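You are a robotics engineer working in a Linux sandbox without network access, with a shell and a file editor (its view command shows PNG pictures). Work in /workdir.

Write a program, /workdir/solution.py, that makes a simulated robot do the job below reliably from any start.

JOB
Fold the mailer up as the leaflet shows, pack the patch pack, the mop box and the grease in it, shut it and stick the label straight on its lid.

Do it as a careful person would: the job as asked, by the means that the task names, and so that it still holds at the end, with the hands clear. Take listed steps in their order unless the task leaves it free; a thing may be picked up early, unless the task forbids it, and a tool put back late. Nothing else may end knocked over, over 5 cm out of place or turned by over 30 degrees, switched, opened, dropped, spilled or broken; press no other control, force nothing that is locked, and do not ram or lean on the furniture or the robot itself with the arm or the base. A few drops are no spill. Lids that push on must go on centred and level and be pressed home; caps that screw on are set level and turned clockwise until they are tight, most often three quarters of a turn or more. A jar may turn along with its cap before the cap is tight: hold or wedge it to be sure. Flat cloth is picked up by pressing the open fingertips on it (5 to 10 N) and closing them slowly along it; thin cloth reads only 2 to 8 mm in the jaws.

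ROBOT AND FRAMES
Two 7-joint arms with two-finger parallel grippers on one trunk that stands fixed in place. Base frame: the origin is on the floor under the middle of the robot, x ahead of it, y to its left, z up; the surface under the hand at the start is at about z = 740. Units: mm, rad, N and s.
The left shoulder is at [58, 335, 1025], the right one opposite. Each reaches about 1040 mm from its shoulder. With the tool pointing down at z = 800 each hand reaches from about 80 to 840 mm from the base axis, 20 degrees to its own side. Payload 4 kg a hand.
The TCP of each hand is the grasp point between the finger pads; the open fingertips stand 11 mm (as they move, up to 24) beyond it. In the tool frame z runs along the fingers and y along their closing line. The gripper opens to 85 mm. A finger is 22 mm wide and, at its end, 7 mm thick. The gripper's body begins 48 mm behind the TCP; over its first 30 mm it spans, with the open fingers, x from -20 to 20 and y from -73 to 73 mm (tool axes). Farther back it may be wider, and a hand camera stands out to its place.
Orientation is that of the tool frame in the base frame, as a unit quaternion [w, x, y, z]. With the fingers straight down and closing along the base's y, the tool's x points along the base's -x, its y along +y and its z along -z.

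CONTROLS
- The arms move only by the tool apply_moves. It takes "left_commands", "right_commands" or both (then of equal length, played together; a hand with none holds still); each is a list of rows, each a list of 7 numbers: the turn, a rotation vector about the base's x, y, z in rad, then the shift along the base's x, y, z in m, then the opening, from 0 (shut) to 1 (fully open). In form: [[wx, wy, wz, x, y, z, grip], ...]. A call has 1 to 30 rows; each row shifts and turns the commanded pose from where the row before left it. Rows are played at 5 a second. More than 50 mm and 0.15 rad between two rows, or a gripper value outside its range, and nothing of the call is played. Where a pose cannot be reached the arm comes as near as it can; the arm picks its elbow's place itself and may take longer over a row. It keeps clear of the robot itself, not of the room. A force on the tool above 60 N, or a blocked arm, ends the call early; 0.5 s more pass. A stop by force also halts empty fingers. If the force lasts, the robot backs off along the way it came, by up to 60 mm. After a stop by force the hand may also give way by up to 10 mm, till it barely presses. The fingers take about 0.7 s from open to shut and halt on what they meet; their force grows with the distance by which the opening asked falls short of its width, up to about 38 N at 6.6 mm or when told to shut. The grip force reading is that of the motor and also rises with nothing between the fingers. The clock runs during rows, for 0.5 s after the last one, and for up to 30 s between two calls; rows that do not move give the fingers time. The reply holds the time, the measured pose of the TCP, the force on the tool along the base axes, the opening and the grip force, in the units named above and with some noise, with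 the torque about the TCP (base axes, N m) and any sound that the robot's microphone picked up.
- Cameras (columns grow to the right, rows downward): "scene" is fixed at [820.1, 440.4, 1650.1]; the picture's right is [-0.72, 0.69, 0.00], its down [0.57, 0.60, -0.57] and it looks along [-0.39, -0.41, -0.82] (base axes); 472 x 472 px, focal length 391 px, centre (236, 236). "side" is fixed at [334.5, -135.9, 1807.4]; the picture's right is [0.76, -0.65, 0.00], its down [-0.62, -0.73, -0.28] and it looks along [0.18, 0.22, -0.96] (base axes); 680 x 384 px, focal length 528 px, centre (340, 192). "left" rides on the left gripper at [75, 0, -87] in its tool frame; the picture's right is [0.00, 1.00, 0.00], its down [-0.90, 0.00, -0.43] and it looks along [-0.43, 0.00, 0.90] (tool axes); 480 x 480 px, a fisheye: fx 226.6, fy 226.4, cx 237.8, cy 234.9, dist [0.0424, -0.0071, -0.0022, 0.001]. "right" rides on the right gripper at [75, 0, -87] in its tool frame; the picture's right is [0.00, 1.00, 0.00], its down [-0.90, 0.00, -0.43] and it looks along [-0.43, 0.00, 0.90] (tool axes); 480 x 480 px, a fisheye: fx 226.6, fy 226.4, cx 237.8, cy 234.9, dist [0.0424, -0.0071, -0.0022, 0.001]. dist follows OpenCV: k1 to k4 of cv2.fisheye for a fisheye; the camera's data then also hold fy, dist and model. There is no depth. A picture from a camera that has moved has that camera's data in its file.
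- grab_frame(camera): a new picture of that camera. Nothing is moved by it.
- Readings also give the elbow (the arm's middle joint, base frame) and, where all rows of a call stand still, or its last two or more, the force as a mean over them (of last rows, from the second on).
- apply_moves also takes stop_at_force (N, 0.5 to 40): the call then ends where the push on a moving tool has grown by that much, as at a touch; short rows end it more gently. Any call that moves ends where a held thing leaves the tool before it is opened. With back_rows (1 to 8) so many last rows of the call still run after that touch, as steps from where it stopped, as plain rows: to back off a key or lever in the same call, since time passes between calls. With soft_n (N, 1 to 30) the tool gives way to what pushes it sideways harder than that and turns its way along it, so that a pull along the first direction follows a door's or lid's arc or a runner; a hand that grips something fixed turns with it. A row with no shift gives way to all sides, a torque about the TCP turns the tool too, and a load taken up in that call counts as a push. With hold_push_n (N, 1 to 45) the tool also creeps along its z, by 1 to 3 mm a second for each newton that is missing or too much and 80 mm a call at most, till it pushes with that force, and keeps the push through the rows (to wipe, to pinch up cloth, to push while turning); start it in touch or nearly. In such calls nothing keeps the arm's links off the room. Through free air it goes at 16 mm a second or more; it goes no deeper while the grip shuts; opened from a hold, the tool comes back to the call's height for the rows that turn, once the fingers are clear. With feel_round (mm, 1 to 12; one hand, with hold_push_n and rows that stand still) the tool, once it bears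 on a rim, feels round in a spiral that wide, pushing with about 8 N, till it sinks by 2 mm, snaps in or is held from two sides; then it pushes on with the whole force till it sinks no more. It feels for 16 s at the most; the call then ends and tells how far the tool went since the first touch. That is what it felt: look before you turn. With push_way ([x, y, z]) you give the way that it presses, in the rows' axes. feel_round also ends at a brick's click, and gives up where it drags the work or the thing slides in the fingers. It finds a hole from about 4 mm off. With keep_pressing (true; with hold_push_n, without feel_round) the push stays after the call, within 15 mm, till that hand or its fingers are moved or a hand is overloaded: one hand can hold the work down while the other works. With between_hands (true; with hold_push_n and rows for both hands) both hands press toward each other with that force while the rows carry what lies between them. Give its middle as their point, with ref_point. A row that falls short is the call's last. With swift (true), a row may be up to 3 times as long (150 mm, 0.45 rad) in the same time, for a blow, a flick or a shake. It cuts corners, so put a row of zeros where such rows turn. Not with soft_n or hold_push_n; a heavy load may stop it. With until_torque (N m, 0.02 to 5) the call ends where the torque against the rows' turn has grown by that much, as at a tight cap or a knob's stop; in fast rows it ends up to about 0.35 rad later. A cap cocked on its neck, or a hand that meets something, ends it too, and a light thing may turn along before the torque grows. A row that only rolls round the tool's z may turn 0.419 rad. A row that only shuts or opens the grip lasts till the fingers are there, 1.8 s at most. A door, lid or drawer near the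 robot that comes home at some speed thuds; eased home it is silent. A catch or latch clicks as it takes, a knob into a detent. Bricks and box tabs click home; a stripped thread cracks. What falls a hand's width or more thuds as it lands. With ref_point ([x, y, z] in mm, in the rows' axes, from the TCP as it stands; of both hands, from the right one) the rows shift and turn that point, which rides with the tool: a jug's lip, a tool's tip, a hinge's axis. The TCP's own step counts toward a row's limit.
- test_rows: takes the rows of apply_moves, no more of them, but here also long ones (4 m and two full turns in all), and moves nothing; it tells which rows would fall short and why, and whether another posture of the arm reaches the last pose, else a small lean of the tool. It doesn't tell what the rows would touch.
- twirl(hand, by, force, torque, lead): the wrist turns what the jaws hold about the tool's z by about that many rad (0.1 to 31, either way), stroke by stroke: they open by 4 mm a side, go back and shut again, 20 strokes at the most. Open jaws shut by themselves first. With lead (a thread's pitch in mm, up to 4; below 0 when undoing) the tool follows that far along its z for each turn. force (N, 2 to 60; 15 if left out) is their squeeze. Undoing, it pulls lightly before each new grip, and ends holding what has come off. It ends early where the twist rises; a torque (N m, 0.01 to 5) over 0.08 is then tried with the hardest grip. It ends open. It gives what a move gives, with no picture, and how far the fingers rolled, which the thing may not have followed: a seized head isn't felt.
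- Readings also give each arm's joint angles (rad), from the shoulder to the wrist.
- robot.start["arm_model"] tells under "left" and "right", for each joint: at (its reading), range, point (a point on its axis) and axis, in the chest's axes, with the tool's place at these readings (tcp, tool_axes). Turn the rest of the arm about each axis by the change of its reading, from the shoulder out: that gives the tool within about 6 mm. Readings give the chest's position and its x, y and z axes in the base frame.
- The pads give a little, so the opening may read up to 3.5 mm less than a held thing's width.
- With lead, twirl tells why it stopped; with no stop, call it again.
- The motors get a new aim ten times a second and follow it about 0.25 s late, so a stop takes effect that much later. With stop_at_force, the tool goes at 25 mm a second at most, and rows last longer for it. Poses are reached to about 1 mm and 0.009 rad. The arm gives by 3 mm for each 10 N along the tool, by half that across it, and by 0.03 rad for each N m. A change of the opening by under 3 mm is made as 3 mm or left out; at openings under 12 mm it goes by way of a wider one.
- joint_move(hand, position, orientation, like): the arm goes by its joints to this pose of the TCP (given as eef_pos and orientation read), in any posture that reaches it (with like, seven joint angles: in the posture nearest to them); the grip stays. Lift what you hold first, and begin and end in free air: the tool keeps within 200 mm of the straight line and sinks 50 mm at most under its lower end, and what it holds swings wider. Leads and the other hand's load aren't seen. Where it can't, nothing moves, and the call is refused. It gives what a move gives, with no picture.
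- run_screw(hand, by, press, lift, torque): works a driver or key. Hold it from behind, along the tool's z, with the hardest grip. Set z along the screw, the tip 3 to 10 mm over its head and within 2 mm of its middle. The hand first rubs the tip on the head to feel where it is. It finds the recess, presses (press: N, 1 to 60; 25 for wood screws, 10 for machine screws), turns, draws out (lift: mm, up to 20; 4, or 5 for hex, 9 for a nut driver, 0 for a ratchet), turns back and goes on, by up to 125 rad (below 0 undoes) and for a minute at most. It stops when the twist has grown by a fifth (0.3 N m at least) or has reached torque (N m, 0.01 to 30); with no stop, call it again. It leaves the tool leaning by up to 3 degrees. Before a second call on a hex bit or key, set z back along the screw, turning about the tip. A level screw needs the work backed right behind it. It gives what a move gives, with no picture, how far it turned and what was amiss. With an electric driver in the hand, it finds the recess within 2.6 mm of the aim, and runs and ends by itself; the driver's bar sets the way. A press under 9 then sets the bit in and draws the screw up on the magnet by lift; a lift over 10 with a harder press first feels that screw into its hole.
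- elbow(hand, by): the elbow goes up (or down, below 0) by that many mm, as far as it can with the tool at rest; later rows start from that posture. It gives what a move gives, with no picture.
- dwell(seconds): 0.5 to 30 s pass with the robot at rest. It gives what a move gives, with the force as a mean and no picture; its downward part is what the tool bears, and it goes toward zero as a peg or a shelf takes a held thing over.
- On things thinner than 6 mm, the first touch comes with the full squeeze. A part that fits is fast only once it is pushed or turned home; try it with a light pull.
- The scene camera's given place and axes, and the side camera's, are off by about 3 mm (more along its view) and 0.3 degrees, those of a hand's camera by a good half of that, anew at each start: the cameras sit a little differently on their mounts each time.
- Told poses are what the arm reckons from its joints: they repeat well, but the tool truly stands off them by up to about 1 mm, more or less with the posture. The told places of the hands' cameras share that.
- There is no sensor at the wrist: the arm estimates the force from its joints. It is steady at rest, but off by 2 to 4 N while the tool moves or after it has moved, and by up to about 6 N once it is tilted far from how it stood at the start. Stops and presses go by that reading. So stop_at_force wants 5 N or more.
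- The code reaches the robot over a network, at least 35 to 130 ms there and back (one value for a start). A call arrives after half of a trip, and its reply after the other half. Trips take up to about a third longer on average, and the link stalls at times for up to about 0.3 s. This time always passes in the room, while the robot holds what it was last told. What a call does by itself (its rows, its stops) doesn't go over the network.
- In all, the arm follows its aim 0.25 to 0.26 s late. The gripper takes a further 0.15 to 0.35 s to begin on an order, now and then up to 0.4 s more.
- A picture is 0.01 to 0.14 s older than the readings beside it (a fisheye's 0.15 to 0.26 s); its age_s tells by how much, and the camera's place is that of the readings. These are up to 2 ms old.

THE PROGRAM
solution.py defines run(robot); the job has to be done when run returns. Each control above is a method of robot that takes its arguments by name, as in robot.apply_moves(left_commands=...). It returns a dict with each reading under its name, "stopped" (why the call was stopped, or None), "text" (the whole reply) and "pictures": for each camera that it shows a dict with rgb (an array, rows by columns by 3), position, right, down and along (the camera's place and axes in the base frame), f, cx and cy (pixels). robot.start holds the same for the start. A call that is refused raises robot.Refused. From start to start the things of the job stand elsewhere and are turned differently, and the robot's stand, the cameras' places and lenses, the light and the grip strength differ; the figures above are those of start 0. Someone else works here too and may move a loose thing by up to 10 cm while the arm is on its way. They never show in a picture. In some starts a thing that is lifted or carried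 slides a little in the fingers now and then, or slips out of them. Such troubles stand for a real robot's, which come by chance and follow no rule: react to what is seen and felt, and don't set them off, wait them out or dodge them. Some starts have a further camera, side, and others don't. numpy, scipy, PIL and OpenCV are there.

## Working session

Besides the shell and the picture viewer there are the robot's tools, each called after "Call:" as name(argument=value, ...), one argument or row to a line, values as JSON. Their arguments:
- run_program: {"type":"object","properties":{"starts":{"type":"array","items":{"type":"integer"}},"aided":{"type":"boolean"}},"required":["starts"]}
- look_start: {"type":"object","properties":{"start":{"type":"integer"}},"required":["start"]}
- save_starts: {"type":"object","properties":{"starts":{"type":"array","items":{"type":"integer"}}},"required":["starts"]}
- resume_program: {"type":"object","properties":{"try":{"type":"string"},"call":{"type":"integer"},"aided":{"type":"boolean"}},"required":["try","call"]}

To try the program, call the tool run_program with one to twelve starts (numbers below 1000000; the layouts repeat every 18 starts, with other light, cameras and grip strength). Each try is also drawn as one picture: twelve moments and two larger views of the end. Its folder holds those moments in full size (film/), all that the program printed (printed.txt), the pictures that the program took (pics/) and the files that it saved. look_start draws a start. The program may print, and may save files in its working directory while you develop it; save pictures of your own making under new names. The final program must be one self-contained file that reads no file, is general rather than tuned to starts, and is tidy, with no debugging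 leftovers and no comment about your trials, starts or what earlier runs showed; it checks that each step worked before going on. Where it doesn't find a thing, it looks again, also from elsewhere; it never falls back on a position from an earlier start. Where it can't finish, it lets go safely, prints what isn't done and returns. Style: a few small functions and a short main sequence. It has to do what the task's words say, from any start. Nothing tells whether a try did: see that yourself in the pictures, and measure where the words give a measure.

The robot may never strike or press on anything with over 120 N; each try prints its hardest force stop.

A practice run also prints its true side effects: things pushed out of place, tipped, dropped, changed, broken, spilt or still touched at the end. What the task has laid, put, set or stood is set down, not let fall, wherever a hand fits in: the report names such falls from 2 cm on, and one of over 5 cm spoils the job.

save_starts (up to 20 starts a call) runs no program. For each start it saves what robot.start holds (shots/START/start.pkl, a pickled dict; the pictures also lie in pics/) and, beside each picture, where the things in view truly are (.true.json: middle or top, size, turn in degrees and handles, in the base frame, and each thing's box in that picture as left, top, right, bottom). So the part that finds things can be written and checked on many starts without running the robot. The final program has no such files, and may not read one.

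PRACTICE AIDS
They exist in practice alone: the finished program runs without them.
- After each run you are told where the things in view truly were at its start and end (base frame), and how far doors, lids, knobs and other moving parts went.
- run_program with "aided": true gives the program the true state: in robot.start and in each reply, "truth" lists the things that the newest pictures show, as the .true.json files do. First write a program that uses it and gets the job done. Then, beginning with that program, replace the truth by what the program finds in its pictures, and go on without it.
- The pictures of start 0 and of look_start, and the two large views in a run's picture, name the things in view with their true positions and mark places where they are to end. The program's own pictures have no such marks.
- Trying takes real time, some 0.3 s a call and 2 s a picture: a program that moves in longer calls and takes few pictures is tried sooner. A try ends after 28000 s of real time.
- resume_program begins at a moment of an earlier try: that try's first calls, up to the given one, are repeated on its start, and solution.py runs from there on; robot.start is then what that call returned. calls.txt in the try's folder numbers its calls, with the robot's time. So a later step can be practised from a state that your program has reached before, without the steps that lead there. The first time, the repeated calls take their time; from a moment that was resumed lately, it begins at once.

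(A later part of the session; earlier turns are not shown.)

```bash
cd /workdir && ls && ls src tmp && cat mk.sh && cat src/a_motion.py
```

```text
__pycache__
mk.sh
pics
runs
shots
solution.py
src
start0
tmp
src:
a_motion.py
b_vision.py
d_fold.py
dev.py
e_pack.py
f_shut.py
g_label.py

tmp:
a.png
arm.py
b.png
c1.py
c2.py
c3.py
c4.py
c5.py
c6.py
c7.py
chk.py
col.py
e1.py
fake.py
g.py
geo.py
hand.py
hist.pkl
k1.py
k2.py
l1.py
l2.py
lay.py
lib.py
lib0.py
log.pkl
m.py
m_left0.png
m_left1.png
m_right0.png
m_right1.png
m_scene0.png
m_scene1.png
m_side0.png
m_side1.png
mm.py
mont.py
o.py
o0.png
o1.png
post.py
s1.py
tr.py
v.py
v1.py
v2.py
v3.py
#!/bin/bash
cd /workdir; cat src/[a-z]_*.py src/dev.py "$1" > solution.py; python3 -m py_compile solution.py
import itertools
import re
import numpy as np
import cv2
from scipy.spatial.transform import Rotation

HANDS = ("left", "right")
SIDE = {"left": -1, "right": 1}
OTHER = {"left": "right", "right": "left"}
X, Y, Z = np.eye(3)


def unit(v):
    v = np.asarray(v, float)
    return v / np.linalg.norm(v)


def turn(axis, degrees):
    return Rotation.from_rotvec(unit(axis) * np.radians(degrees)).as_matrix()


def axes(fingers, camera):
    """Tool axes with the fingers along one direction and the camera toward another."""
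    z = unit(fingers)
    x = unit(np.asarray(camera, float) - z * np.dot(camera, z))
    return np.column_stack([x, np.cross(z, x), z])


def lean(u, v, camera):
    """Tool axes with the fingers down and the hand leaning by these degrees toward +x and +y."""
    return axes(-np.array([np.tan(np.radians(u)), np.tan(np.radians(v)), 1]), camera)


def polar(degrees):
    return np.cos(np.radians(degrees)), np.sin(np.radians(degrees))


def sweep(first, last, step=8):
    return np.linspace(first, last, int(abs(last - first) // step) + 2)


def reach(gap):
    """How far the fingertips stand beyond the TCP at this opening."""
    return np.sqrt(57.5 ** 2 - (gap / 2 - 5.6) ** 2) - 33.2


class Pose:
    """A hand's place: the point between its fingertips, its axes and its opening."""

    def __init__(self, tip, R, gap=0.0):
        self.tip, self.R, self.gap = np.array(tip, float), np.array(R, float), float(gap)

    @property
    def tcp(self):
        return self.tip - self.R[:, 2] * reach(self.gap)

    def shifted(self, by, gap=None):
        return Pose(self.tip + by, self.R, self.gap if gap is None else gap)

    def toward(self, other, share):
        spin = Rotation.from_matrix(other.R @ self.R.T).as_rotvec()
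        return Pose(self.tip + share * (other.tip - self.tip),
                    Rotation.from_rotvec(share * spin).as_matrix() @ self.R,
                    self.gap + share * (other.gap - self.gap))


def angle_between(a, b):
    return np.linalg.norm(Rotation.from_matrix(a @ b.T).as_rotvec())


class Arms:
    """Plays paths of poses and keeps track of what each hand was last told."""

    def __init__(self, robot):
        self.robot, self.reading = robot, robot.start
        self.aim = {hand: self.measured(hand) for hand in HANDS}

    def measured(self, hand):
        w, x, y, z = self.reading[hand + "_orientation"]
        R = Rotation.from_quat([x, y, z, w]).as_matrix()
        gap = float(np.clip(self.reading[hand + "_opening"], 0, 85))
        return Pose(self.reading[hand + "_eef_pos"] + R[:, 2] * reach(gap), R, gap)

    def force(self, hand):
        return np.array(self.reading[hand + "_force"])

    def steps(self, paths, speed, spin):
        """Cuts the hands' paths, leg by leg together, into rows of one fifth of a second."""
        last = {hand: self.aim[hand] for hand in paths}
        rows = []
        for leg in range(max(map(len, paths.values()))):
            goal = {hand: path[min(leg, len(path) - 1)] for hand, path in paths.items()}
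            count = max(max(np.linalg.norm(goal[h].tip - last[h].tip) / (speed / 5),
                            np.linalg.norm(goal[h].tcp - last[h].tcp) / 45,
                            angle_between(goal[h].R, last[h].R) / min(0.145, spin / 5),
                            abs(goal[h].gap - last[h].gap) / 22) for h in paths)
            count = max(1, int(np.ceil(count - 1e-6)))
            rows += [{h: last[h].toward(goal[h], (i + 1) / count) for h in paths} for i in range(count)]
            last = goal
        return rows

    def play(self, rows, options):
        """Plays up to thirty rows in one call; returns why it ended early, or None."""
        commands = {}
        for hand in rows[0]:
            chain = [self.aim[hand]] + [row[hand] for row in rows]
            commands[hand + "_commands"] = [
                [*Rotation.from_matrix(b.R @ a.R.T).as_rotvec().tolist(),
                 *((b.tcp - a.tcp) / 1000).tolist(), float(np.clip(b.gap / 85, 0, 1))]
                for a, b in zip(chain, chain[1:])]
        self.reading = self.robot.apply_moves(**commands, **options)
        text = self.reading["text"]
        stopped = self.reading["stopped"] or (text[text.find("out of reach"):] if "out of reach" in text else None)
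        for hand in rows[0]:
            self.aim[hand] = self.nearest([self.aim[hand]] + [row[hand] for row in rows], hand) if stopped else rows[-1][hand]
        if stopped and "row's line" not in text:
            for hand in HANDS:
                now = self.measured(hand)
                self.aim[hand] = Pose(now.tip, now.R, self.aim[hand].gap)
        return stopped

    def move(self, paths, speed=200.0, spin=0.72, **options):
        """Moves along {hand: pose or list of poses}; returns why it stopped early, or None."""
        paths = {hand: [path] if isinstance(path, Pose) else list(path) for hand, path in paths.items()}
        rows = self.steps(paths, speed, spin)
        while rows:
            stopped = self.play(rows[:30], options)
            if stopped and "left the tool" in stopped:
                done = int(re.search(r"in row (\d+)", self.reading["text"]).group(1))
                rows = self.steps({hand: [row[hand] for row in rows[done - 1:]] for hand in paths}, 1.05 * speed, 1.05 * spin)
            elif stopped:
                return stopped
            else:
                rows = rows[30:]
        return None

    def nearest(self, chain, hand):
        """The pose on an interrupted path at which the hand came to rest."""
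        now = self.measured(hand)
        fine = [a.toward(b, s) for a, b in zip(chain, chain[1:]) for s in np.linspace(0, 1, 41)]
        return min(fine, key=lambda p: np.linalg.norm(p.tcp - now.tcp) + 60 * angle_between(p.R, now.R))

    def touch(self, hand, by, force=6.0):
        """Moves by at most this much until the hand meets something; tells whether it did."""
        return self.move({hand: self.aim[hand].shifted(by)}, speed=25, stop_at_force=force) is not None

    def press(self, hand, force, way=-Z):
        """Presses from where the hand is and keeps the push until the hand is moved."""
        self.play([{hand: self.aim[hand]}] * 8, dict(hold_push_n=force, push_way=list(way), keep_pressing=True))

    def release(self, hand, by=30 * Z):
        """Draws a pressing hand back and takes its place anew from the readings."""
        self.move({hand: self.aim[hand].shifted(by)})
        now = self.measured(hand)
        self.aim[hand] = Pose(now.tip, now.R, self.aim[hand].gap)

    def go_home(self, hand, upright=False):
        """Takes a hand, by its joints, to a high place before its shoulder with the elbow up."""
        s = SIDE[hand]
        R = axes(-Z, X) if upright else lean(0, -25 * s, s * Y)
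        like = [-0.1, 0.3, -0.4, 1.5, 0.1, 1.3, -0.3] if upright else [0.33, 0.42, 0.6, 1.7, -0.7, 1.3, 2.1]
        self.aim[hand] = home = Pose([500, -230 * s, 1040 if upright else 980], R, self.aim[hand].gap)
        x, y, z, w = Rotation.from_matrix(R).as_quat()
        self.reading = self.robot.joint_move(hand=hand, position=home.tcp.tolist(), orientation=[w, x, y, z], like=like)

    def wait(self, seconds=0.5):
        self.reading = self.robot.dwell(seconds=seconds)

    def look(self, camera):
        return self.robot.grab_frame(camera=camera)["pictures"][camera]


class Frame:
    """The mailer's frame: u to its right, v toward its lid, w up from the table."""

    def __init__(self, x, y, z, yaw):
        self.origin, self.yaw = np.array([x, y, z], float), float(yaw)
        self.R = turn(Z, yaw)

    def point(self, p):
        return self.origin + np.asarray(p, float) @ self.R.T

    def local(self, p):
        return (np.asarray(p, float) - self.origin) @ self.R

    def pose(self, tip, R, gap=0.0):
        return Pose(self.point(tip), self.R @ R, gap)
```

```bash
cd /workdir && cat src/b_vision.py
```

```text
# ---------------------------------------------------------------- seeing

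TINTS = {"card": (18, 41, 0.35), "grease": (41, 60, 0.6), "patch pack": (85, 165, 0.18), "mop box": (195, 245, 0.38)}
SIZES = {"patch pack": (85, 50, 18), "mop box": (90, 40, 17), "grease": (85, 28, 20)}
LABEL_HEIGHT = 75.6
CELL = 4.0
GRID = np.stack(np.meshgrid(np.arange(200, 960, CELL), np.arange(-700, 700, CELL), indexing="ij"), -1)


class View:
    """A picture from a hand's camera, with its colours balanced on the grey of the table."""

    def __init__(self, picture):
        self.picture = picture
        rgb = cv2.GaussianBlur(picture["rgb"].astype(np.float32), (0, 0), 0.8)
        high, low = rgb.max(2), rgb.min(2)
        grey = (high - low < 0.22 * high) & (high > 0.6 * np.percentile(high, 90))
        rgb /= np.median(rgb[grey], 0).astype(np.float32) if grey.any() else 150
        self.hue, self.saturation, self.light = cv2.split(cv2.cvtColor(rgb, cv2.COLOR_RGB2HSV))

    def project(self, points):
        p = self.picture
        x, y, z = np.moveaxis((points - np.array(p["position"])) @ np.array([p["right"], p["down"], p["along"]]).T, -1, 0)
        radius = np.hypot(x, y) + 1e-9
        angle = np.minimum(np.arctan2(radius, z), 1.5)
        bent = angle * np.polyval([*p["dist"][::-1], 1], angle ** 2) / radius
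        return np.stack([p["cx"] + p["f"] * bent * x, p["cy"] + p["fy"] * bent * y], -1)

    def sample(self, image, points):
        pixels = self.project(points).astype(np.float32)
        return cv2.remap(image.astype(np.float32), pixels[..., 0], pixels[..., 1], cv2.INTER_LINEAR)

    def plan(self, image, z):
        """The image as seen from above on the table's grid, for things at this height."""
        return self.sample(image, np.dstack([GRID, np.full(GRID.shape[:2], z)]))

    def tint(self, name):
        """For each pixel, 1 where it has this colour, -1 where it has not and 0 where it is too dark to tell."""
        if name == "white":
            return np.clip((self.light - 0.8) / 0.25, -1, 1) * (self.saturation < 0.2) * (self.light > 0.05)
        first, last, full = TINTS[name]
        share = self.saturation * (self.hue > first) * (self.hue < last) / full
        return np.clip(4 * share - 2, -1, 1) * np.clip((self.light - 0.22) / 0.15, 0, 1)


def outline(corners, step=25):
    """The corners of a polygon, with points between them so that its sides can bend in a picture."""
    corners = np.array(corners, float)
    return np.vstack([np.linspace(a, b, int(np.linalg.norm(b - a) // step) + 1, endpoint=False)
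                      for a, b in zip(corners, np.roll(corners, -1, 0))])


def rectangle(u0, u1, v0, v1, w=0.0):
    return outline([(u0, v0, w), (u1, v0, w), (u1, v1, w), (u0, v1, w)])


def cuboid(length, width, height):
    foot = np.array([(-1, -1, 0), (1, -1, 0), (1, 1, 0), (-1, 1, 0)]) * [length / 2, width / 2, 0]
    top = foot + height * Z
    return [outline(top)] + [outline([foot[i - 1], foot[i], top[i], top[i - 1]]) for i in range(4)]


class Match:
    """Rates how well a shape covers one colour in some views, and finds its best figures."""

    def __init__(self, views, tint, shape, rim=False):
        self.views, self.shape, self.rim = views, shape, rim
        self.tints = [cv2.resize(view.tint(tint), None, fx=2, fy=2) for view in views]

    def rate(self, figures):
        """The sum of the colour over the shape, and over how many pixels it could be seen."""
        faces = self.shape(figures)
        ends = np.cumsum([len(face) for face in faces])[:-1]
        total = seen = 0.0
        for view, tint in zip(self.views, self.tints):
            pixels = 2 * view.project(np.vstack(faces)) + 0.5
            low = np.clip(pixels.min(0), 0, len(tint) - 2).astype(int)
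            part = tint[low[1]:, low[0]:][tuple(slice(int(n) + 2) for n in np.maximum(pixels.max(0) - low, 0)[::-1])]
            cover = np.zeros(part.shape, np.float32)
            for index, face in enumerate(np.split(np.round((pixels - low) * 16).astype(np.int32), ends)):
                cv2.fillPoly(cover, [face], -1 if self.rim and index == 0 else 1, shift=4)
            cover *= part
            total, seen = total + cover.sum(), seen + np.abs(cover).sum()
        return total, seen

    def fit(self, guess, steps):
        """Improves the figures named in steps, by ever finer steps; returns them and the share that fits."""
        best, score = dict(guess), self.rate(guess)[0]
        for scale in 0.5 ** np.arange(7):
            for _ in range(12):
                before = score
                for name, sign in itertools.product(steps, (1, -1)):
                    trial = {**best, name: best[name] + sign * scale * steps[name]}
                    rating = self.rate(trial)[0]
                    if rating > score:
                        best, score = trial, rating
                if score == before:
                    break
        return best, score / (self.rate(best)[1] + 50)


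def frame_of(figures):
    return Frame(figures["x"], figures["y"], figures["z"], figures["yaw"])


def figures_of(frame):
    return dict(zip("xyz", frame.origin), yaw=frame.yaw)


def blobs(mask):
    """The points of the table's grid in each connected part of the mask, the largest first."""
    count, labels = cv2.connectedComponents(cv2.morphologyEx(mask.astype(np.uint8), cv2.MORPH_CLOSE, np.ones((3, 3))))
    return sorted((GRID[labels == i] for i in range(1, count)), key=len, reverse=True)


def mirrored(half):
    return half + [(-u, v) for u, v in half[::-1]]


def blank_panels():
    """Each panel of the blank: its parent, a point on its crease, the crease's axis and its outline."""
    panels = {"floor": (None, (0, 56.5), -X, mirrored([(98.3, -56.5), (98.3, 56.5)])),
              "front": ("floor", (0, -56.5), -X, mirrored([(95, -56.5), (95, -114)])),
              "back": ("floor", (0, 56.5), X, mirrored([(95, 56.5), (95, 114.6)])),
              "lid": ("back", (0, 114.6), X, mirrored([(87, 114.6), (87, 224.3)])),
              "tuck": ("lid", (0, 224.3), X, mirrored([(82, 224.3), (81, 262), (77, 271), (67, 276.5)]))}
    ear = [(95, 59), (147.5, 59), (147.5, 97), (124, 110), (95, 112.5)]
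    for hand, s in SIDE.items():
        for name, parent, corners in (
                ("front ear", "front", [(u, -v) for u, v in ear]), ("back ear", "back", ear),
                ("outer", "floor", [(98.3, -58.5), (156.4, -58.5), (156.4, 58.5), (98.3, 58.5)]),
                ("top", hand + " outer", [(156.4, -58.5), (163.1, -58.5), (163.1, 58.5), (156.4, 58.5)]),
                ("inner", hand + " top", [(163.1, -54), (220.3, -51), (220.3, 51), (163.1, 54)]),
                ("wing", "lid", [(87, 118), (100, 122), (115, 134), (128, 150), (136, 167), (136, 201), (87, 217)])):
            panels[f"{hand} {name}"] = (parent, (s * corners[0][0], 0), -s * Y, [(s * u, v) for u, v in corners])
    return {name: (parent, np.array([*point, 1.4]), axis, outline([(u, v, 0) for u, v in corners]))
            for name, (parent, point, axis, corners) in panels.items()}


PANELS = blank_panels()


def mailer_faces(figures):
    """Both faces of every panel, for a place and the angles of the creases."""
    frame = frame_of(figures)
    placed, faces = {None: (frame.R, frame.origin)}, []
    for name, (parent, point, axis, corners) in PANELS.items():
        R, shift = placed[parent]
        if figures.get(name):
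            fold = turn(axis, figures[name])
            R, shift = R @ fold, shift + R @ (point - fold @ point)
        placed[name] = R, shift
        faces += [(corners + w * Z) @ R.T + shift for w in (0, 2.8)]
    return faces


def find_blank(views, z):
    """The figures of the flat blank, wherever it lies, and the share of it that fits."""
    match = Match(views, "card", mailer_faces)
    parts = blobs(sum(view.plan(view.tint("card"), z + 2) for view in views) > 0.3)
    guesses = [dict(zip("xyz", [*part.mean(0), z] - turn(Z, yaw) @ [0, 57, 0]), yaw=yaw) for part in parts[:2] for yaw in range(-180, 180, 12)]
    if not guesses:
        return None, 0.0
    return match.fit(max(guesses, key=lambda guess: match.rate(guess)[0]), dict(x=12, y=12, yaw=4))


def fit_item(views, name, place):
    """The frame of an item near this one, with its long side along u, and the share of it that fits."""
    faces = cuboid(*SIZES[name])
    match = Match(views, name, lambda figures: [frame_of(figures).point(face) for face in faces])
    figures, share = match.fit(figures_of(place), dict(x=6, y=6, yaw=8))
    return frame_of(figures), share


def find_item(views, name, z):
    """The frame of an item on the table, or None."""
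    length, width, height = SIZES[name]
    for part in blobs(np.max([view.plan(view.tint(name), z + height) for view in views], 0) > 0.5)[:4]:
        if 0.35 < len(part) * CELL ** 2 / (length * width) < 3:
            u, v = np.linalg.svd(part - part.mean(0), full_matrices=False)[2][0]
            place, share = fit_item(views, name, Frame(*part.mean(0), z, np.degrees(np.arctan2(v, u))))
            if share > 0.5:
                return place
    return None


def fit_label(views, place):
    """The frame of the label near this one, by its white back half on the dark feeder, and the share that fits."""
    faces = [rectangle(-57, 57, -2, 55), rectangle(-45, 45, -2, 30)]
    match = Match(views, "white", lambda figures: [frame_of(figures).point(face) for face in faces], rim=True)
    figures, share = match.fit(figures_of(place), dict(x=4, y=4, yaw=4))
    return frame_of(figures), share


def find_label(views, z):
    """The frame of the label on its feeder, or None."""
    u, v = np.meshgrid(np.arange(-60, 61, 8.0), np.arange(0, 81, 8.0))
    white = (np.abs(u) < 45) & (v < 30)
    weight = np.where(white, 1 / white.sum(), -1 / (~white).sum())
    plans = [view.plan(view.tint("white"), z + LABEL_HEIGHT) for view in views]
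    best = (0, None)
    for yaw in range(-150, -29, 8):
        cells = np.round(np.stack([u, v], -1) @ turn(Z, yaw)[:2, :2].T / CELL).astype(int) + 26
        kernel = np.zeros((53, 53), np.float32)
        np.add.at(kernel, (cells[..., 0], cells[..., 1]), weight)
        rating = sum(cv2.filter2D(plan, -1, kernel, borderType=cv2.BORDER_CONSTANT) for plan in plans)
        if rating.max() > best[0]:
            best = rating.max(), Frame(*GRID.reshape(-1, 2)[rating.argmax()], z + LABEL_HEIGHT, yaw)
    place, share = fit_label(views, best[1]) if best[1] else (None, 0)
    return place if share > 0.6 else None


def bare_table(views, z):
    """The cells of the grid on which some view shows nothing but the table."""
    bare = np.zeros(GRID.shape[:2], bool)
    for view in views:
        shade = np.log(cv2.GaussianBlur(view.light, (0, 0), 1) + 0.05)
        slope = np.hypot(cv2.Sobel(shade, -1, 1, 0), cv2.Sobel(shade, -1, 0, 1)) / 8
        plain = (slope < 0.025) & (view.saturation < 0.09) & (view.light > 0.5)
        count, labels = cv2.connectedComponents((view.plan(plain, z) > 0.5).astype(np.uint8), connectivity=4)
        for i in range(1, count):
            if (labels == i).sum() * CELL ** 2 > 160 ** 2:
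                bare |= labels == i
    return bare
```

```bash
cd /workdir && cat src/d_fold.py src/e_pack.py src/f_shut.py src/g_label.py src/dev.py
```

```text
# ---------------------------------------------------------------- folding the tray

def against(box, point, normal, R, gap=0.0):
    """The pose in which the fingertips just touch a plane at this point of the mailer's frame."""
    n = unit(normal)
    return box.pose(np.asarray(point) + n * (11 * abs(R[:, 0] @ n) + (gap / 2 + 7.3) * abs(R[:, 1] @ n)), R, gap)


def inward(hand, by=25):
    """Tool axes for a hand that leans to its own side with its camera toward the middle."""
    return lean(SIDE[hand] * by, 0, -SIDE[hand] * X)


def aside(box, hand, gap=0.0):
    """A waiting place above the hand's own side of the mailer."""
    return box.pose([SIDE[hand] * 230, -30, 170], inward(hand, 20), gap)


def hold_down(arms, box, hand, u, v, R, gap, force=28):
    """Presses the blank onto the table with two fingertips."""
    spot = [against(box, [u, v, height], Z, R, gap) for height in (110, 30, 6)]
    arms.move({hand: spot[:2]})
    arms.move({hand: spot[2]}, speed=60)
    arms.press(hand, force)


def rock_blank(arms, box):
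    """Creases the blank behind its floor, so that both ends can stand off the table."""
    R = axes(-Z, Y)

    def edge(angle, radius):
        cos, sin = polar(angle)
        return box.pose([50, 45.5 - radius * cos, radius * sin - 1], R, 20)

    arms.move({"right": [box.pose([50, -135, height], R, 20) for height in (120, 10)]})
    hold_down(arms, box, "left", 10, 108, inward("left", 35), 70, 20)
    arms.move({"right": [edge(0, 178), edge(0, 160)]}, speed=40)
    arms.move({"right": [edge(angle, 160) for angle in sweep(5, 60, 5)]}, speed=100)
    note('rocked')  #D
    arms.move({"right": [edge(angle, 160) for angle in (50, 40, 30)] + [edge(25, 205)]}, speed=150)
    note('let go')  #D
    R = lean(0, -38, -X)
    arms.move({"right": [box.pose([45, -160, 60], axes(-Z, -X)), box.pose([45, -150, 20], R), box.pose([45, -98, 7], R)]})
    arms.release("left", 60 * Z)
    spot = [against(box, [0, 44, height], Z, inward("left", 35), 14) for height in (65, 45, 6)]
    arms.move({"left": spot[:2]})
    arms.move({"left": spot[2]}, speed=50)
    arms.press("left", 28)
    note('propped', 'right')  #D


def fold_front(arms, box):
    """Folds the front wall well past upright, from where it springs back to nearly upright."""
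    def push(angle):
        cos, sin = polar(angle)
        R = lean(0, np.interp(angle, [60, 150], [-38, -20]), -X)
        n = np.array([0, -sin, -cos])
        return against(box, np.array([45, -56.5 - 45 * cos, 1.4 + 45 * sin]) + 1.4 * n, n, R)

    arms.move({"right": [push(angle) for angle in sweep(25, 144)]}, speed=120)
    arms.wait(8)
    note('front over', 'left')  #D
    arms.move({"right": [push(angle) for angle in sweep(144, 60)] + [push(60).shifted(130 * Z)]})
    arms.release("left", 100 * Z)
    note('front done', 'left')  #D


def behind_lid(box, angle, out=0):
    """The pose of a left finger behind the lid; once that lies forward, on the back wall itself."""
    cos, sin = polar(angle)
    n = np.array([0, sin, -cos])
    u = np.interp(angle, [100, 125], [-116, -40]) - out
    radius = np.interp(angle, [118, 136], [120, 50])
    R = lean(np.interp(angle, [70, 105], [-45, -35]), np.interp(angle, [30, 90, 115, 140], [0, 30, 30, 10]), X)
    return against(box, np.array([u, 56.5 + radius * cos, 1.4 + radius * sin]) + 1.4 * n, n, R)


def swing_lid(arms, box, first, last, seconds):
    """Swings the back wall and lid forward, holds them there and lets them spring back."""
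    start = behind_lid(box, first, 55)
    arms.move({"left": [start.shifted(100 * Z), start, behind_lid(box, first)]})
    arms.move({"left": [behind_lid(box, angle) for angle in sweep(first, last, 6)]}, speed=160)
    arms.wait(seconds)
    note(f'back at {last}', 'left scene')  #D
    rest = 0.6 * last - 14
    arms.move({"left": [behind_lid(box, angle) for angle in sweep(last, rest, 6)] + [behind_lid(box, rest, 60)]})
    note('back let go', 'left')  #D


def fold_back(arms, box):
    hold_down(arms, box, "right", -30, -4, lean(30, 0, X), 30)
    swing_lid(arms, box, 9, 84, 2)
    arms.release("right", 100 * Z)
    box = locate()
    hold_down(arms, box, "right", 195, 0, lean(8, 0, X), 75, 30)
    swing_lid(arms, box, 22, 156, 8)
    arms.release("right", 100 * Z)
    arms.move({"left": aside(box, "left")})


def nudge_back(arms, box):
    """Sets the back wall upright once more, so that its ears lie low."""
    start = behind_lid(box, 62, 55)
    arms.move({"left": [aside(box, "left"), start] + [behind_lid(box, angle) for angle in sweep(62, 98)]})
    note('nudged', 'left')  #D
    arms.move({"left": [behind_lid(box, 70), behind_lid(box, 70, 55), aside(box, "left")]})
    note('nudge done', 'left')  #D


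def wall_grip(box, hand, gap, height=25):
    """The pose of a hand round the front wall, on its own side of the middle."""
    tilt = turn(X, 3)
    return box.pose([0, -56.5, 0] + tilt @ [SIDE[hand] * 18, 0, height], tilt @ inward(hand, 40), gap)


def take_wall(arms, box, hand):
    arms.move({hand: [wall_grip(box, hand, 44, 120), wall_grip(box, hand, 44)]})
    arms.move({hand: [wall_grip(box, hand, 0)]}, speed=100)
    arms.wait()


def leave_wall(arms, box, hand):
    arms.move({hand: [wall_grip(box, hand, 0), wall_grip(box, hand, 30)]})
    arms.wait()
    arms.move({hand: [wall_grip(box, hand, 30, 120), aside(box, hand)]})


def fold_flap(arms, box, hand, hinge, end, radius, last):
    """Turns an ear or wing in about its upright hinge; end is -1 at the front, 1 at the back."""
    s = SIDE[hand]

    def push(angle, off=0.0):
        cos, sin = polar(angle)
        swing = turn(Z, -s * end * np.interp(angle, [30, 150], [0, 35]) * (end > 0))
        n = np.array([s * sin, end * cos, 0])
        return against(box, hinge + radius * np.array([s * cos, -end * sin, 0]) + (1.4 + off) * n, n, swing @ inward(hand, 45))

    start = push(0, 20)
    arms.move({hand: [start.shifted(box.R @ [s * 45, 0, 45]), start] + [push(angle) for angle in sweep(0, last, 12)]}, speed=150)
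    arms.wait(3)
    note(f'flap {hand} {end} over', hand)  #D
    arms.move({hand: [push(angle) for angle in sweep(last, 80, 15)] + [push(80).shifted(box.R @ [s * 70, 0, 20])]})
    note(f'flap {hand} {end} rest', hand)  #D


def fold_ears(arms, box, hand):
    s = SIDE[hand]
    arms.move({OTHER[hand]: wall_grip(box, OTHER[hand], 0, 20), hand: box.pose([s * 200, 40, 110], inward(hand, 45))})
    fold_flap(arms, box, hand, np.array([s * 95, 61.5, 30]), 1, 38, 158)
    fold_flap(arms, box, hand, np.array([s * 95, -58.3, 36]), -1, 38, 152)
    arms.move({hand: aside(box, hand)})


def tipped(box, hand, degrees):
    """The mailer's frame with the hand's side raised, resting on the opposite edge of its floor."""
    s = SIDE[hand]
    frame, edge = Frame(*box.origin, box.yaw), np.array([-s * 98.3, 0, 0])
    frame.R = box.R @ turn(Y, -s * degrees)
    frame.origin = box.point(edge) - frame.R @ edge
    return frame


def roll_side(arms, box, hand):
    """Raises an outer wall and rolls its inner wall over the ears until the tabs take."""
    s, holder = SIDE[hand], OTHER[hand]

    def lift(angle, v=-48):
        cos, sin = polar(angle)
        tip = [s * (109 + 70 * cos), v, 1.4 + 70 * sin - np.interp(angle, [32, 60, 90], [26, 19, 5])]
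        return box.pose(tip, lean(s * 30, -35, Y))

    def roll(angle):
        cos, sin = polar(angle)
        out = np.interp(angle, [0, 45, 105, 172], [30, 35, 35, 0])
        R = lean(s * out, np.interp(angle, [0, 60], [-35, -22]), Y)
        radius = np.interp(angle, [120, 155, 180], [40, 49, 47])
        u = np.interp(angle, [60, 120], [98.3, 91.5]) - radius * sin + np.interp(angle, [0, 90, 180], [12, 6, 1.4]) * cos
        w = 59.5 + radius * cos + np.interp(angle, [0, 90, 180], [0, 4, 0])
        gap = max(0.0, (101 - u) / polar(out)[0])
        return box.pose([s * (u + gap / 2 * polar(out)[0]), np.interp(angle, [0, 45, 150], [-48, -30, -10]), w - gap / 2 * polar(out)[1]], R, gap)

    under = lift(32, -85)
    arms.move({holder: wall_grip(tipped(box, hand, 10), holder, 0, 23), hand: [under.shifted(90 * Z), under]})
    arms.move({hand: lift(32)}, speed=80)
    arms.move({holder: wall_grip(box, holder, 0, 19)}, speed=40)
    arms.move({hand: [lift(angle) for angle in sweep(32, 90)] + [roll(angle) for angle in sweep(0, 180)]}, speed=110)
    arms.move({hand: roll(180).shifted(0, gap=0)})
    arms.wait()
    note('squeezed', hand)  #D
    top = box.pose([s * 93, 4, 71], lean(0, -22, Y))
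    arms.move({hand: [roll(180).shifted(0, gap=26)] * 2 + [top.shifted(10 * Z, gap=26)] + [top.shifted(10 * Z)] * 3 + [top]})
    arms.press(hand, 32)
    note('pressed', hand)  #D
    arms.release(hand, 40 * Z)
    arms.move({hand: aside(box, hand)})


# ---------------------------------------------------------------- packing

def item_grip(place, gap, height=0.0, across=0.0):
    """The pose of a hand round an item that lies in this frame, its long side along v."""
    return place.pose([across, -16, 8 + height], lean(0, -18, Y), gap)


def pick(arms, hand, place, width):
    gap = min(85, width + 30)
    arms.move({hand: item_grip(place, gap, 45)})
    arms.move({hand: item_grip(place, gap)}, speed=100)
    arms.move({hand: [item_grip(place, width)] * 2 + [item_grip(place, width - 8)] * 4})
    note('gripped')  #D
    arms.move({hand: item_grip(place, width - 8, 40)}, speed=120)


def put(arms, box, hand, width, u, shove):
    """Sets the held item on the floor at u and shoves it outward, where the hand has no room."""
    place = Frame(*box.point([u, 3, 3]), box.yaw)
    arms.move({hand: [item_grip(place, width - 8, height, SIDE[hand] * out - u).shifted(box.R @ [0, v, 0])
                      for out, v, height in ((230, -35, 40), (150, -35, 80), (SIDE[hand] * u, -20, 80), (SIDE[hand] * u, 0, 64))]})
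    arms.move({hand: item_grip(place, width - 8)}, speed=60)
    note('set down', hand)  #D
    arms.move({hand: [item_grip(place, width + 5)] * 4})
    arms.move({hand: item_grip(place, width + 5, 30)}, speed=80)
    if shove:
        start, end = np.sign(shove) * (-width / 2 - 17), np.sign(shove) * (-width / 2 - 12) + shove
        arms.move({hand: [item_grip(place, 0, 30, start)] * 3})
        arms.move({hand: [item_grip(place, 0, 1, start), item_grip(place, 0, 1, end), item_grip(place, 0, 1, end - np.sign(shove) * 4)]}, speed=50)
    arms.move({hand: arms.aim[hand].shifted(110 * Z)})
    note('put', hand)  #D


# ---------------------------------------------------------------- shutting

def lid_frame(box, degrees):
    """A frame on the lid's hinge: w runs up the lid and v out of its back; 90 degrees is shut."""
    frame = Frame(*box.point([0, 57, 59.5]), box.yaw)
    frame.R = box.R @ turn(X, degrees)
    return frame


def fold_tuck(arms, box):
    """Takes the tuck flap by its left end and turns it down."""
    way = unit([-1, 0, 0.1])

    def grip(angle, gap, out=0):
        frame = lid_frame(box, -3 - angle / 13)
        frame.origin, frame.R = frame.point([0, 0, 109.7]), frame.R @ turn(X, angle)
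        return frame.pose([-56, 0, 34] + out * way, axes(-way, -Z), gap)

    beside = box.pose([-170, 50, 225], axes(-way, Y), 56)
    arms.move({"left": [beside, grip(0, 56, 80), grip(0, 56)]})
    arms.move({"left": [grip(0, 0)] * 3}, speed=100)
    note('tuck gripped', 'right')  #D
    arms.move({"left": [grip(angle, 0) for angle in sweep(0, 126)]})
    arms.wait(3)
    note('tuck over', 'right')  #D
    arms.move({"left": [grip(angle, 0) for angle in sweep(126, 70)] + [grip(70, 30)] * 3 + [grip(70, 30, 80)]})
    note('tuck rest', 'right')  #D
    arms.move({"left": aside(box, "left")})


def fold_wing(arms, box, hand):
    s = SIDE[hand]
    arms.move({OTHER[hand]: wall_grip(box, OTHER[hand], 0, 20), hand: box.pose([s * 215, 50, 180], inward(hand, 45))})
    fold_flap(arms, box, hand, np.array([s * 87, 61, 111]), 1, 38, 168)
    arms.move({hand: aside(box, hand)})


def hold_side(arms, box, hand):
    """Holds the tray down by the top of a side wall, clear of the lid's way."""
    s = SIDE[hand]
    spots = [box.pose([s * u, 0, height], lean(s * 24, 0, s * X), 45) for u, height in ((170, 130), (112, 85), (103.5, 65))]
    arms.move({hand: [box.pose([s * 200, -30, 170], lean(s * 14, 0, Y), 45)] + spots})
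    arms.press(hand, 30)


def shut_lid(arms, box, hand):
    """Brings the lid down with one finger while the other guides the tuck flap in behind the front wall."""
    s = SIDE[hand]

    def over(angle, gap=85, tilt=12, tuck=None, out=0):
        lid = lid_frame(Frame(0, 0, 0, 0), angle)
        rear = lid.point([s * 50, 1.4 + out, 67])
        if tuck:
            span = lid.point([s * 50, 0, 109.7] + turn(X, tuck) @ [0, 1.4, 36]) - rear
            gap, tilt = np.linalg.norm(span), np.degrees(np.arctan2(span[2], -span[1]))
        R = turn(X, -tilt) @ lean(s * 22, 0, s * X)
        return box.pose(rear + turn(X, -tilt) @ [0, -gap / 2, 2], R, gap)

    start = over(-6, out=10)
    arms.move({hand: [box.pose([s * 130, 0, 240], lean(s * 20, 0, Y), 85), start.shifted(90 * Z), start]})
    arms.move({hand: [over(angle) for angle in sweep(-6, 52)] + [over(52, tilt=20)]}, speed=120)
    note('lid 52', hand)  #D
    arms.move({hand: [over(52, tuck=angle) for angle in sweep(50, 120)]}, speed=60)
    note('narrowed', hand)  #D
    arms.move({hand: [over(angle, tuck=120) for angle in sweep(52, 70, 4)]}, speed=50)
    note('lid 72', hand)  #D
    arms.move({hand: [over(73, 60, -12), over(74, 85, 0)]}, speed=60)
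    note('opened', hand)  #D
    arms.move({hand: [over(angle, tilt=5) for angle in sweep(76, 88, 4)]}, speed=50)
    note('lid 88', hand)  #D
    arms.press(hand, 20)
    note('lid pressed', hand)  #D
    arms.release(hand, 60 * Z)
    note('lid free', hand)  #D


# ---------------------------------------------------------------- the label

def label_grip(place, gap, pitch, u=0.0, w=0.0):
    """The pose of the left hand round the near left corner of a label that lies in this frame."""
    return place.pose([u - 24, -20, w], turn(Y, pitch) @ turn(Z, 15) @ axes(X, Y), gap)


def dab(arms, place, u, gap=30):
    """Presses the label onto the lid with the two tips of the right hand."""
    R = lean(12, 0, -X)
    arms.move({"right": [against(place, [u, 0, height], Z, R, gap) for height in (14, 4)]}, speed=100)
    arms.press("right", 10)
    arms.release("right", 14 * Z)


def lay_label(arms, place):
    """Sets the label's free end on the lid and lowers the rest after it."""
    def lower(slope):
        cos, sin = polar(slope)
        return label_grip(place, 0, 36, 69 * (1 - cos), 69 * sin)

    arms.move({"left": [lower(42).shifted(40 * Z), lower(42).shifted(6 * Z)]})
    note('over lid', 'right')  #D
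    arms.move({"left": [lower(slope) for slope in sweep(42, 30)]}, speed=25)
    note('touched', 'right')  #D
    arms.move({"left": [lower(slope) for slope in sweep(30, 11)]}, speed=25)
    note('lowered', 'right left')  #D

# ---- development aids
import pickle, os, re
np.set_printoptions(precision=1,suppress=True,linewidth=200)
SHORT={'mailer front wall':'F','mailer back wall':'B','mailer lid':'lid','mailer tuck flap':'tuck'}
for s,c in(('left','l'),('right','r')):
    for n,k in(('front ear','FE'),('back ear','BE'),('outer wall','O'),('wall top','T'),('inner wall','I'),('lid wing','W')): SHORT[f'mailer {s} {n}']=c+k
class Spy:
    def __init__(s,robot,n0=0): s._r=robot; s.n=n0; s.start=robot.start; s.Refused=robot.Refused; s.truth={}; s.note(robot.start); s.seen={}; s.log=[]
    def note(s,r):
        s.seen={t['name']:t for t in r.get('truth',[])}; s.truth.update(s.seen)
    def __getattr__(s,name):
        f=getattr(s._r,name)
        def call(**kw):
            r=f(**kw); s.n+=1; s.note(r)
            if 'left_eef_pos' in r: s.log.append((s.n,name,{k:v for k,v in r.items() if k not in('pictures','text')}))
            for line in r['text'].split('\n'):
                if not re.match(r'(time|left_|right_|chest |taken|(left|right) joints allow|stops so far)',line) and name!='test_rows': print(f'   [{s.n}] '+line.replace('the force on the tool changed by as much as was asked; the commanded pose now lies on the row\'s line, as far along as the tool got','touch')[:170])
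            return r
        return call
def state(A,tag,cam=None,M=None,hands=HANDS):
    S=A.robot
    if cam: 
        seen={}
        for c in cam.split(): S.grab_frame(camera=c); seen.update(S.seen)
        S.seen=seen
    t=S.seen; m=t.get('mailer')
    s=f'[{S.n}] {tag}: '
    if m: s+=f"M{V(M.local(m['centre']) if M else m['centre'],0)} {m['yaw']-(M.yaw if M else 0):.0f} t{m['tilt']} | "
    s+=' '.join(f"{SHORT[n]}={t[n]['now']:.0f}" for n in SHORT if n in t and abs(t[n]['now'])>.5)
    for h in hands:
        p=A.measured(h); d=p.tip-A.aim[h].tip
        if M is not None: s+=f' |{h[0]} {V(M.local(p.tip),0)} d{V(d@M.R,0)} f{V(A.force(h)@M.R,0)}'
    print(s)
def true_frame(S):
    m=S.truth['mailer']; return Frame(m['centre'][0],m['centre'][1],740,m['yaw'])
def V(v,n=1): return '('+','.join(f'{x:.{n}f}' for x in v)+')'
def run(robot):
    S=Spy(robot)
    try: main(S)
    finally: pickle.dump(S.log,open('log.pkl','wb'))
```

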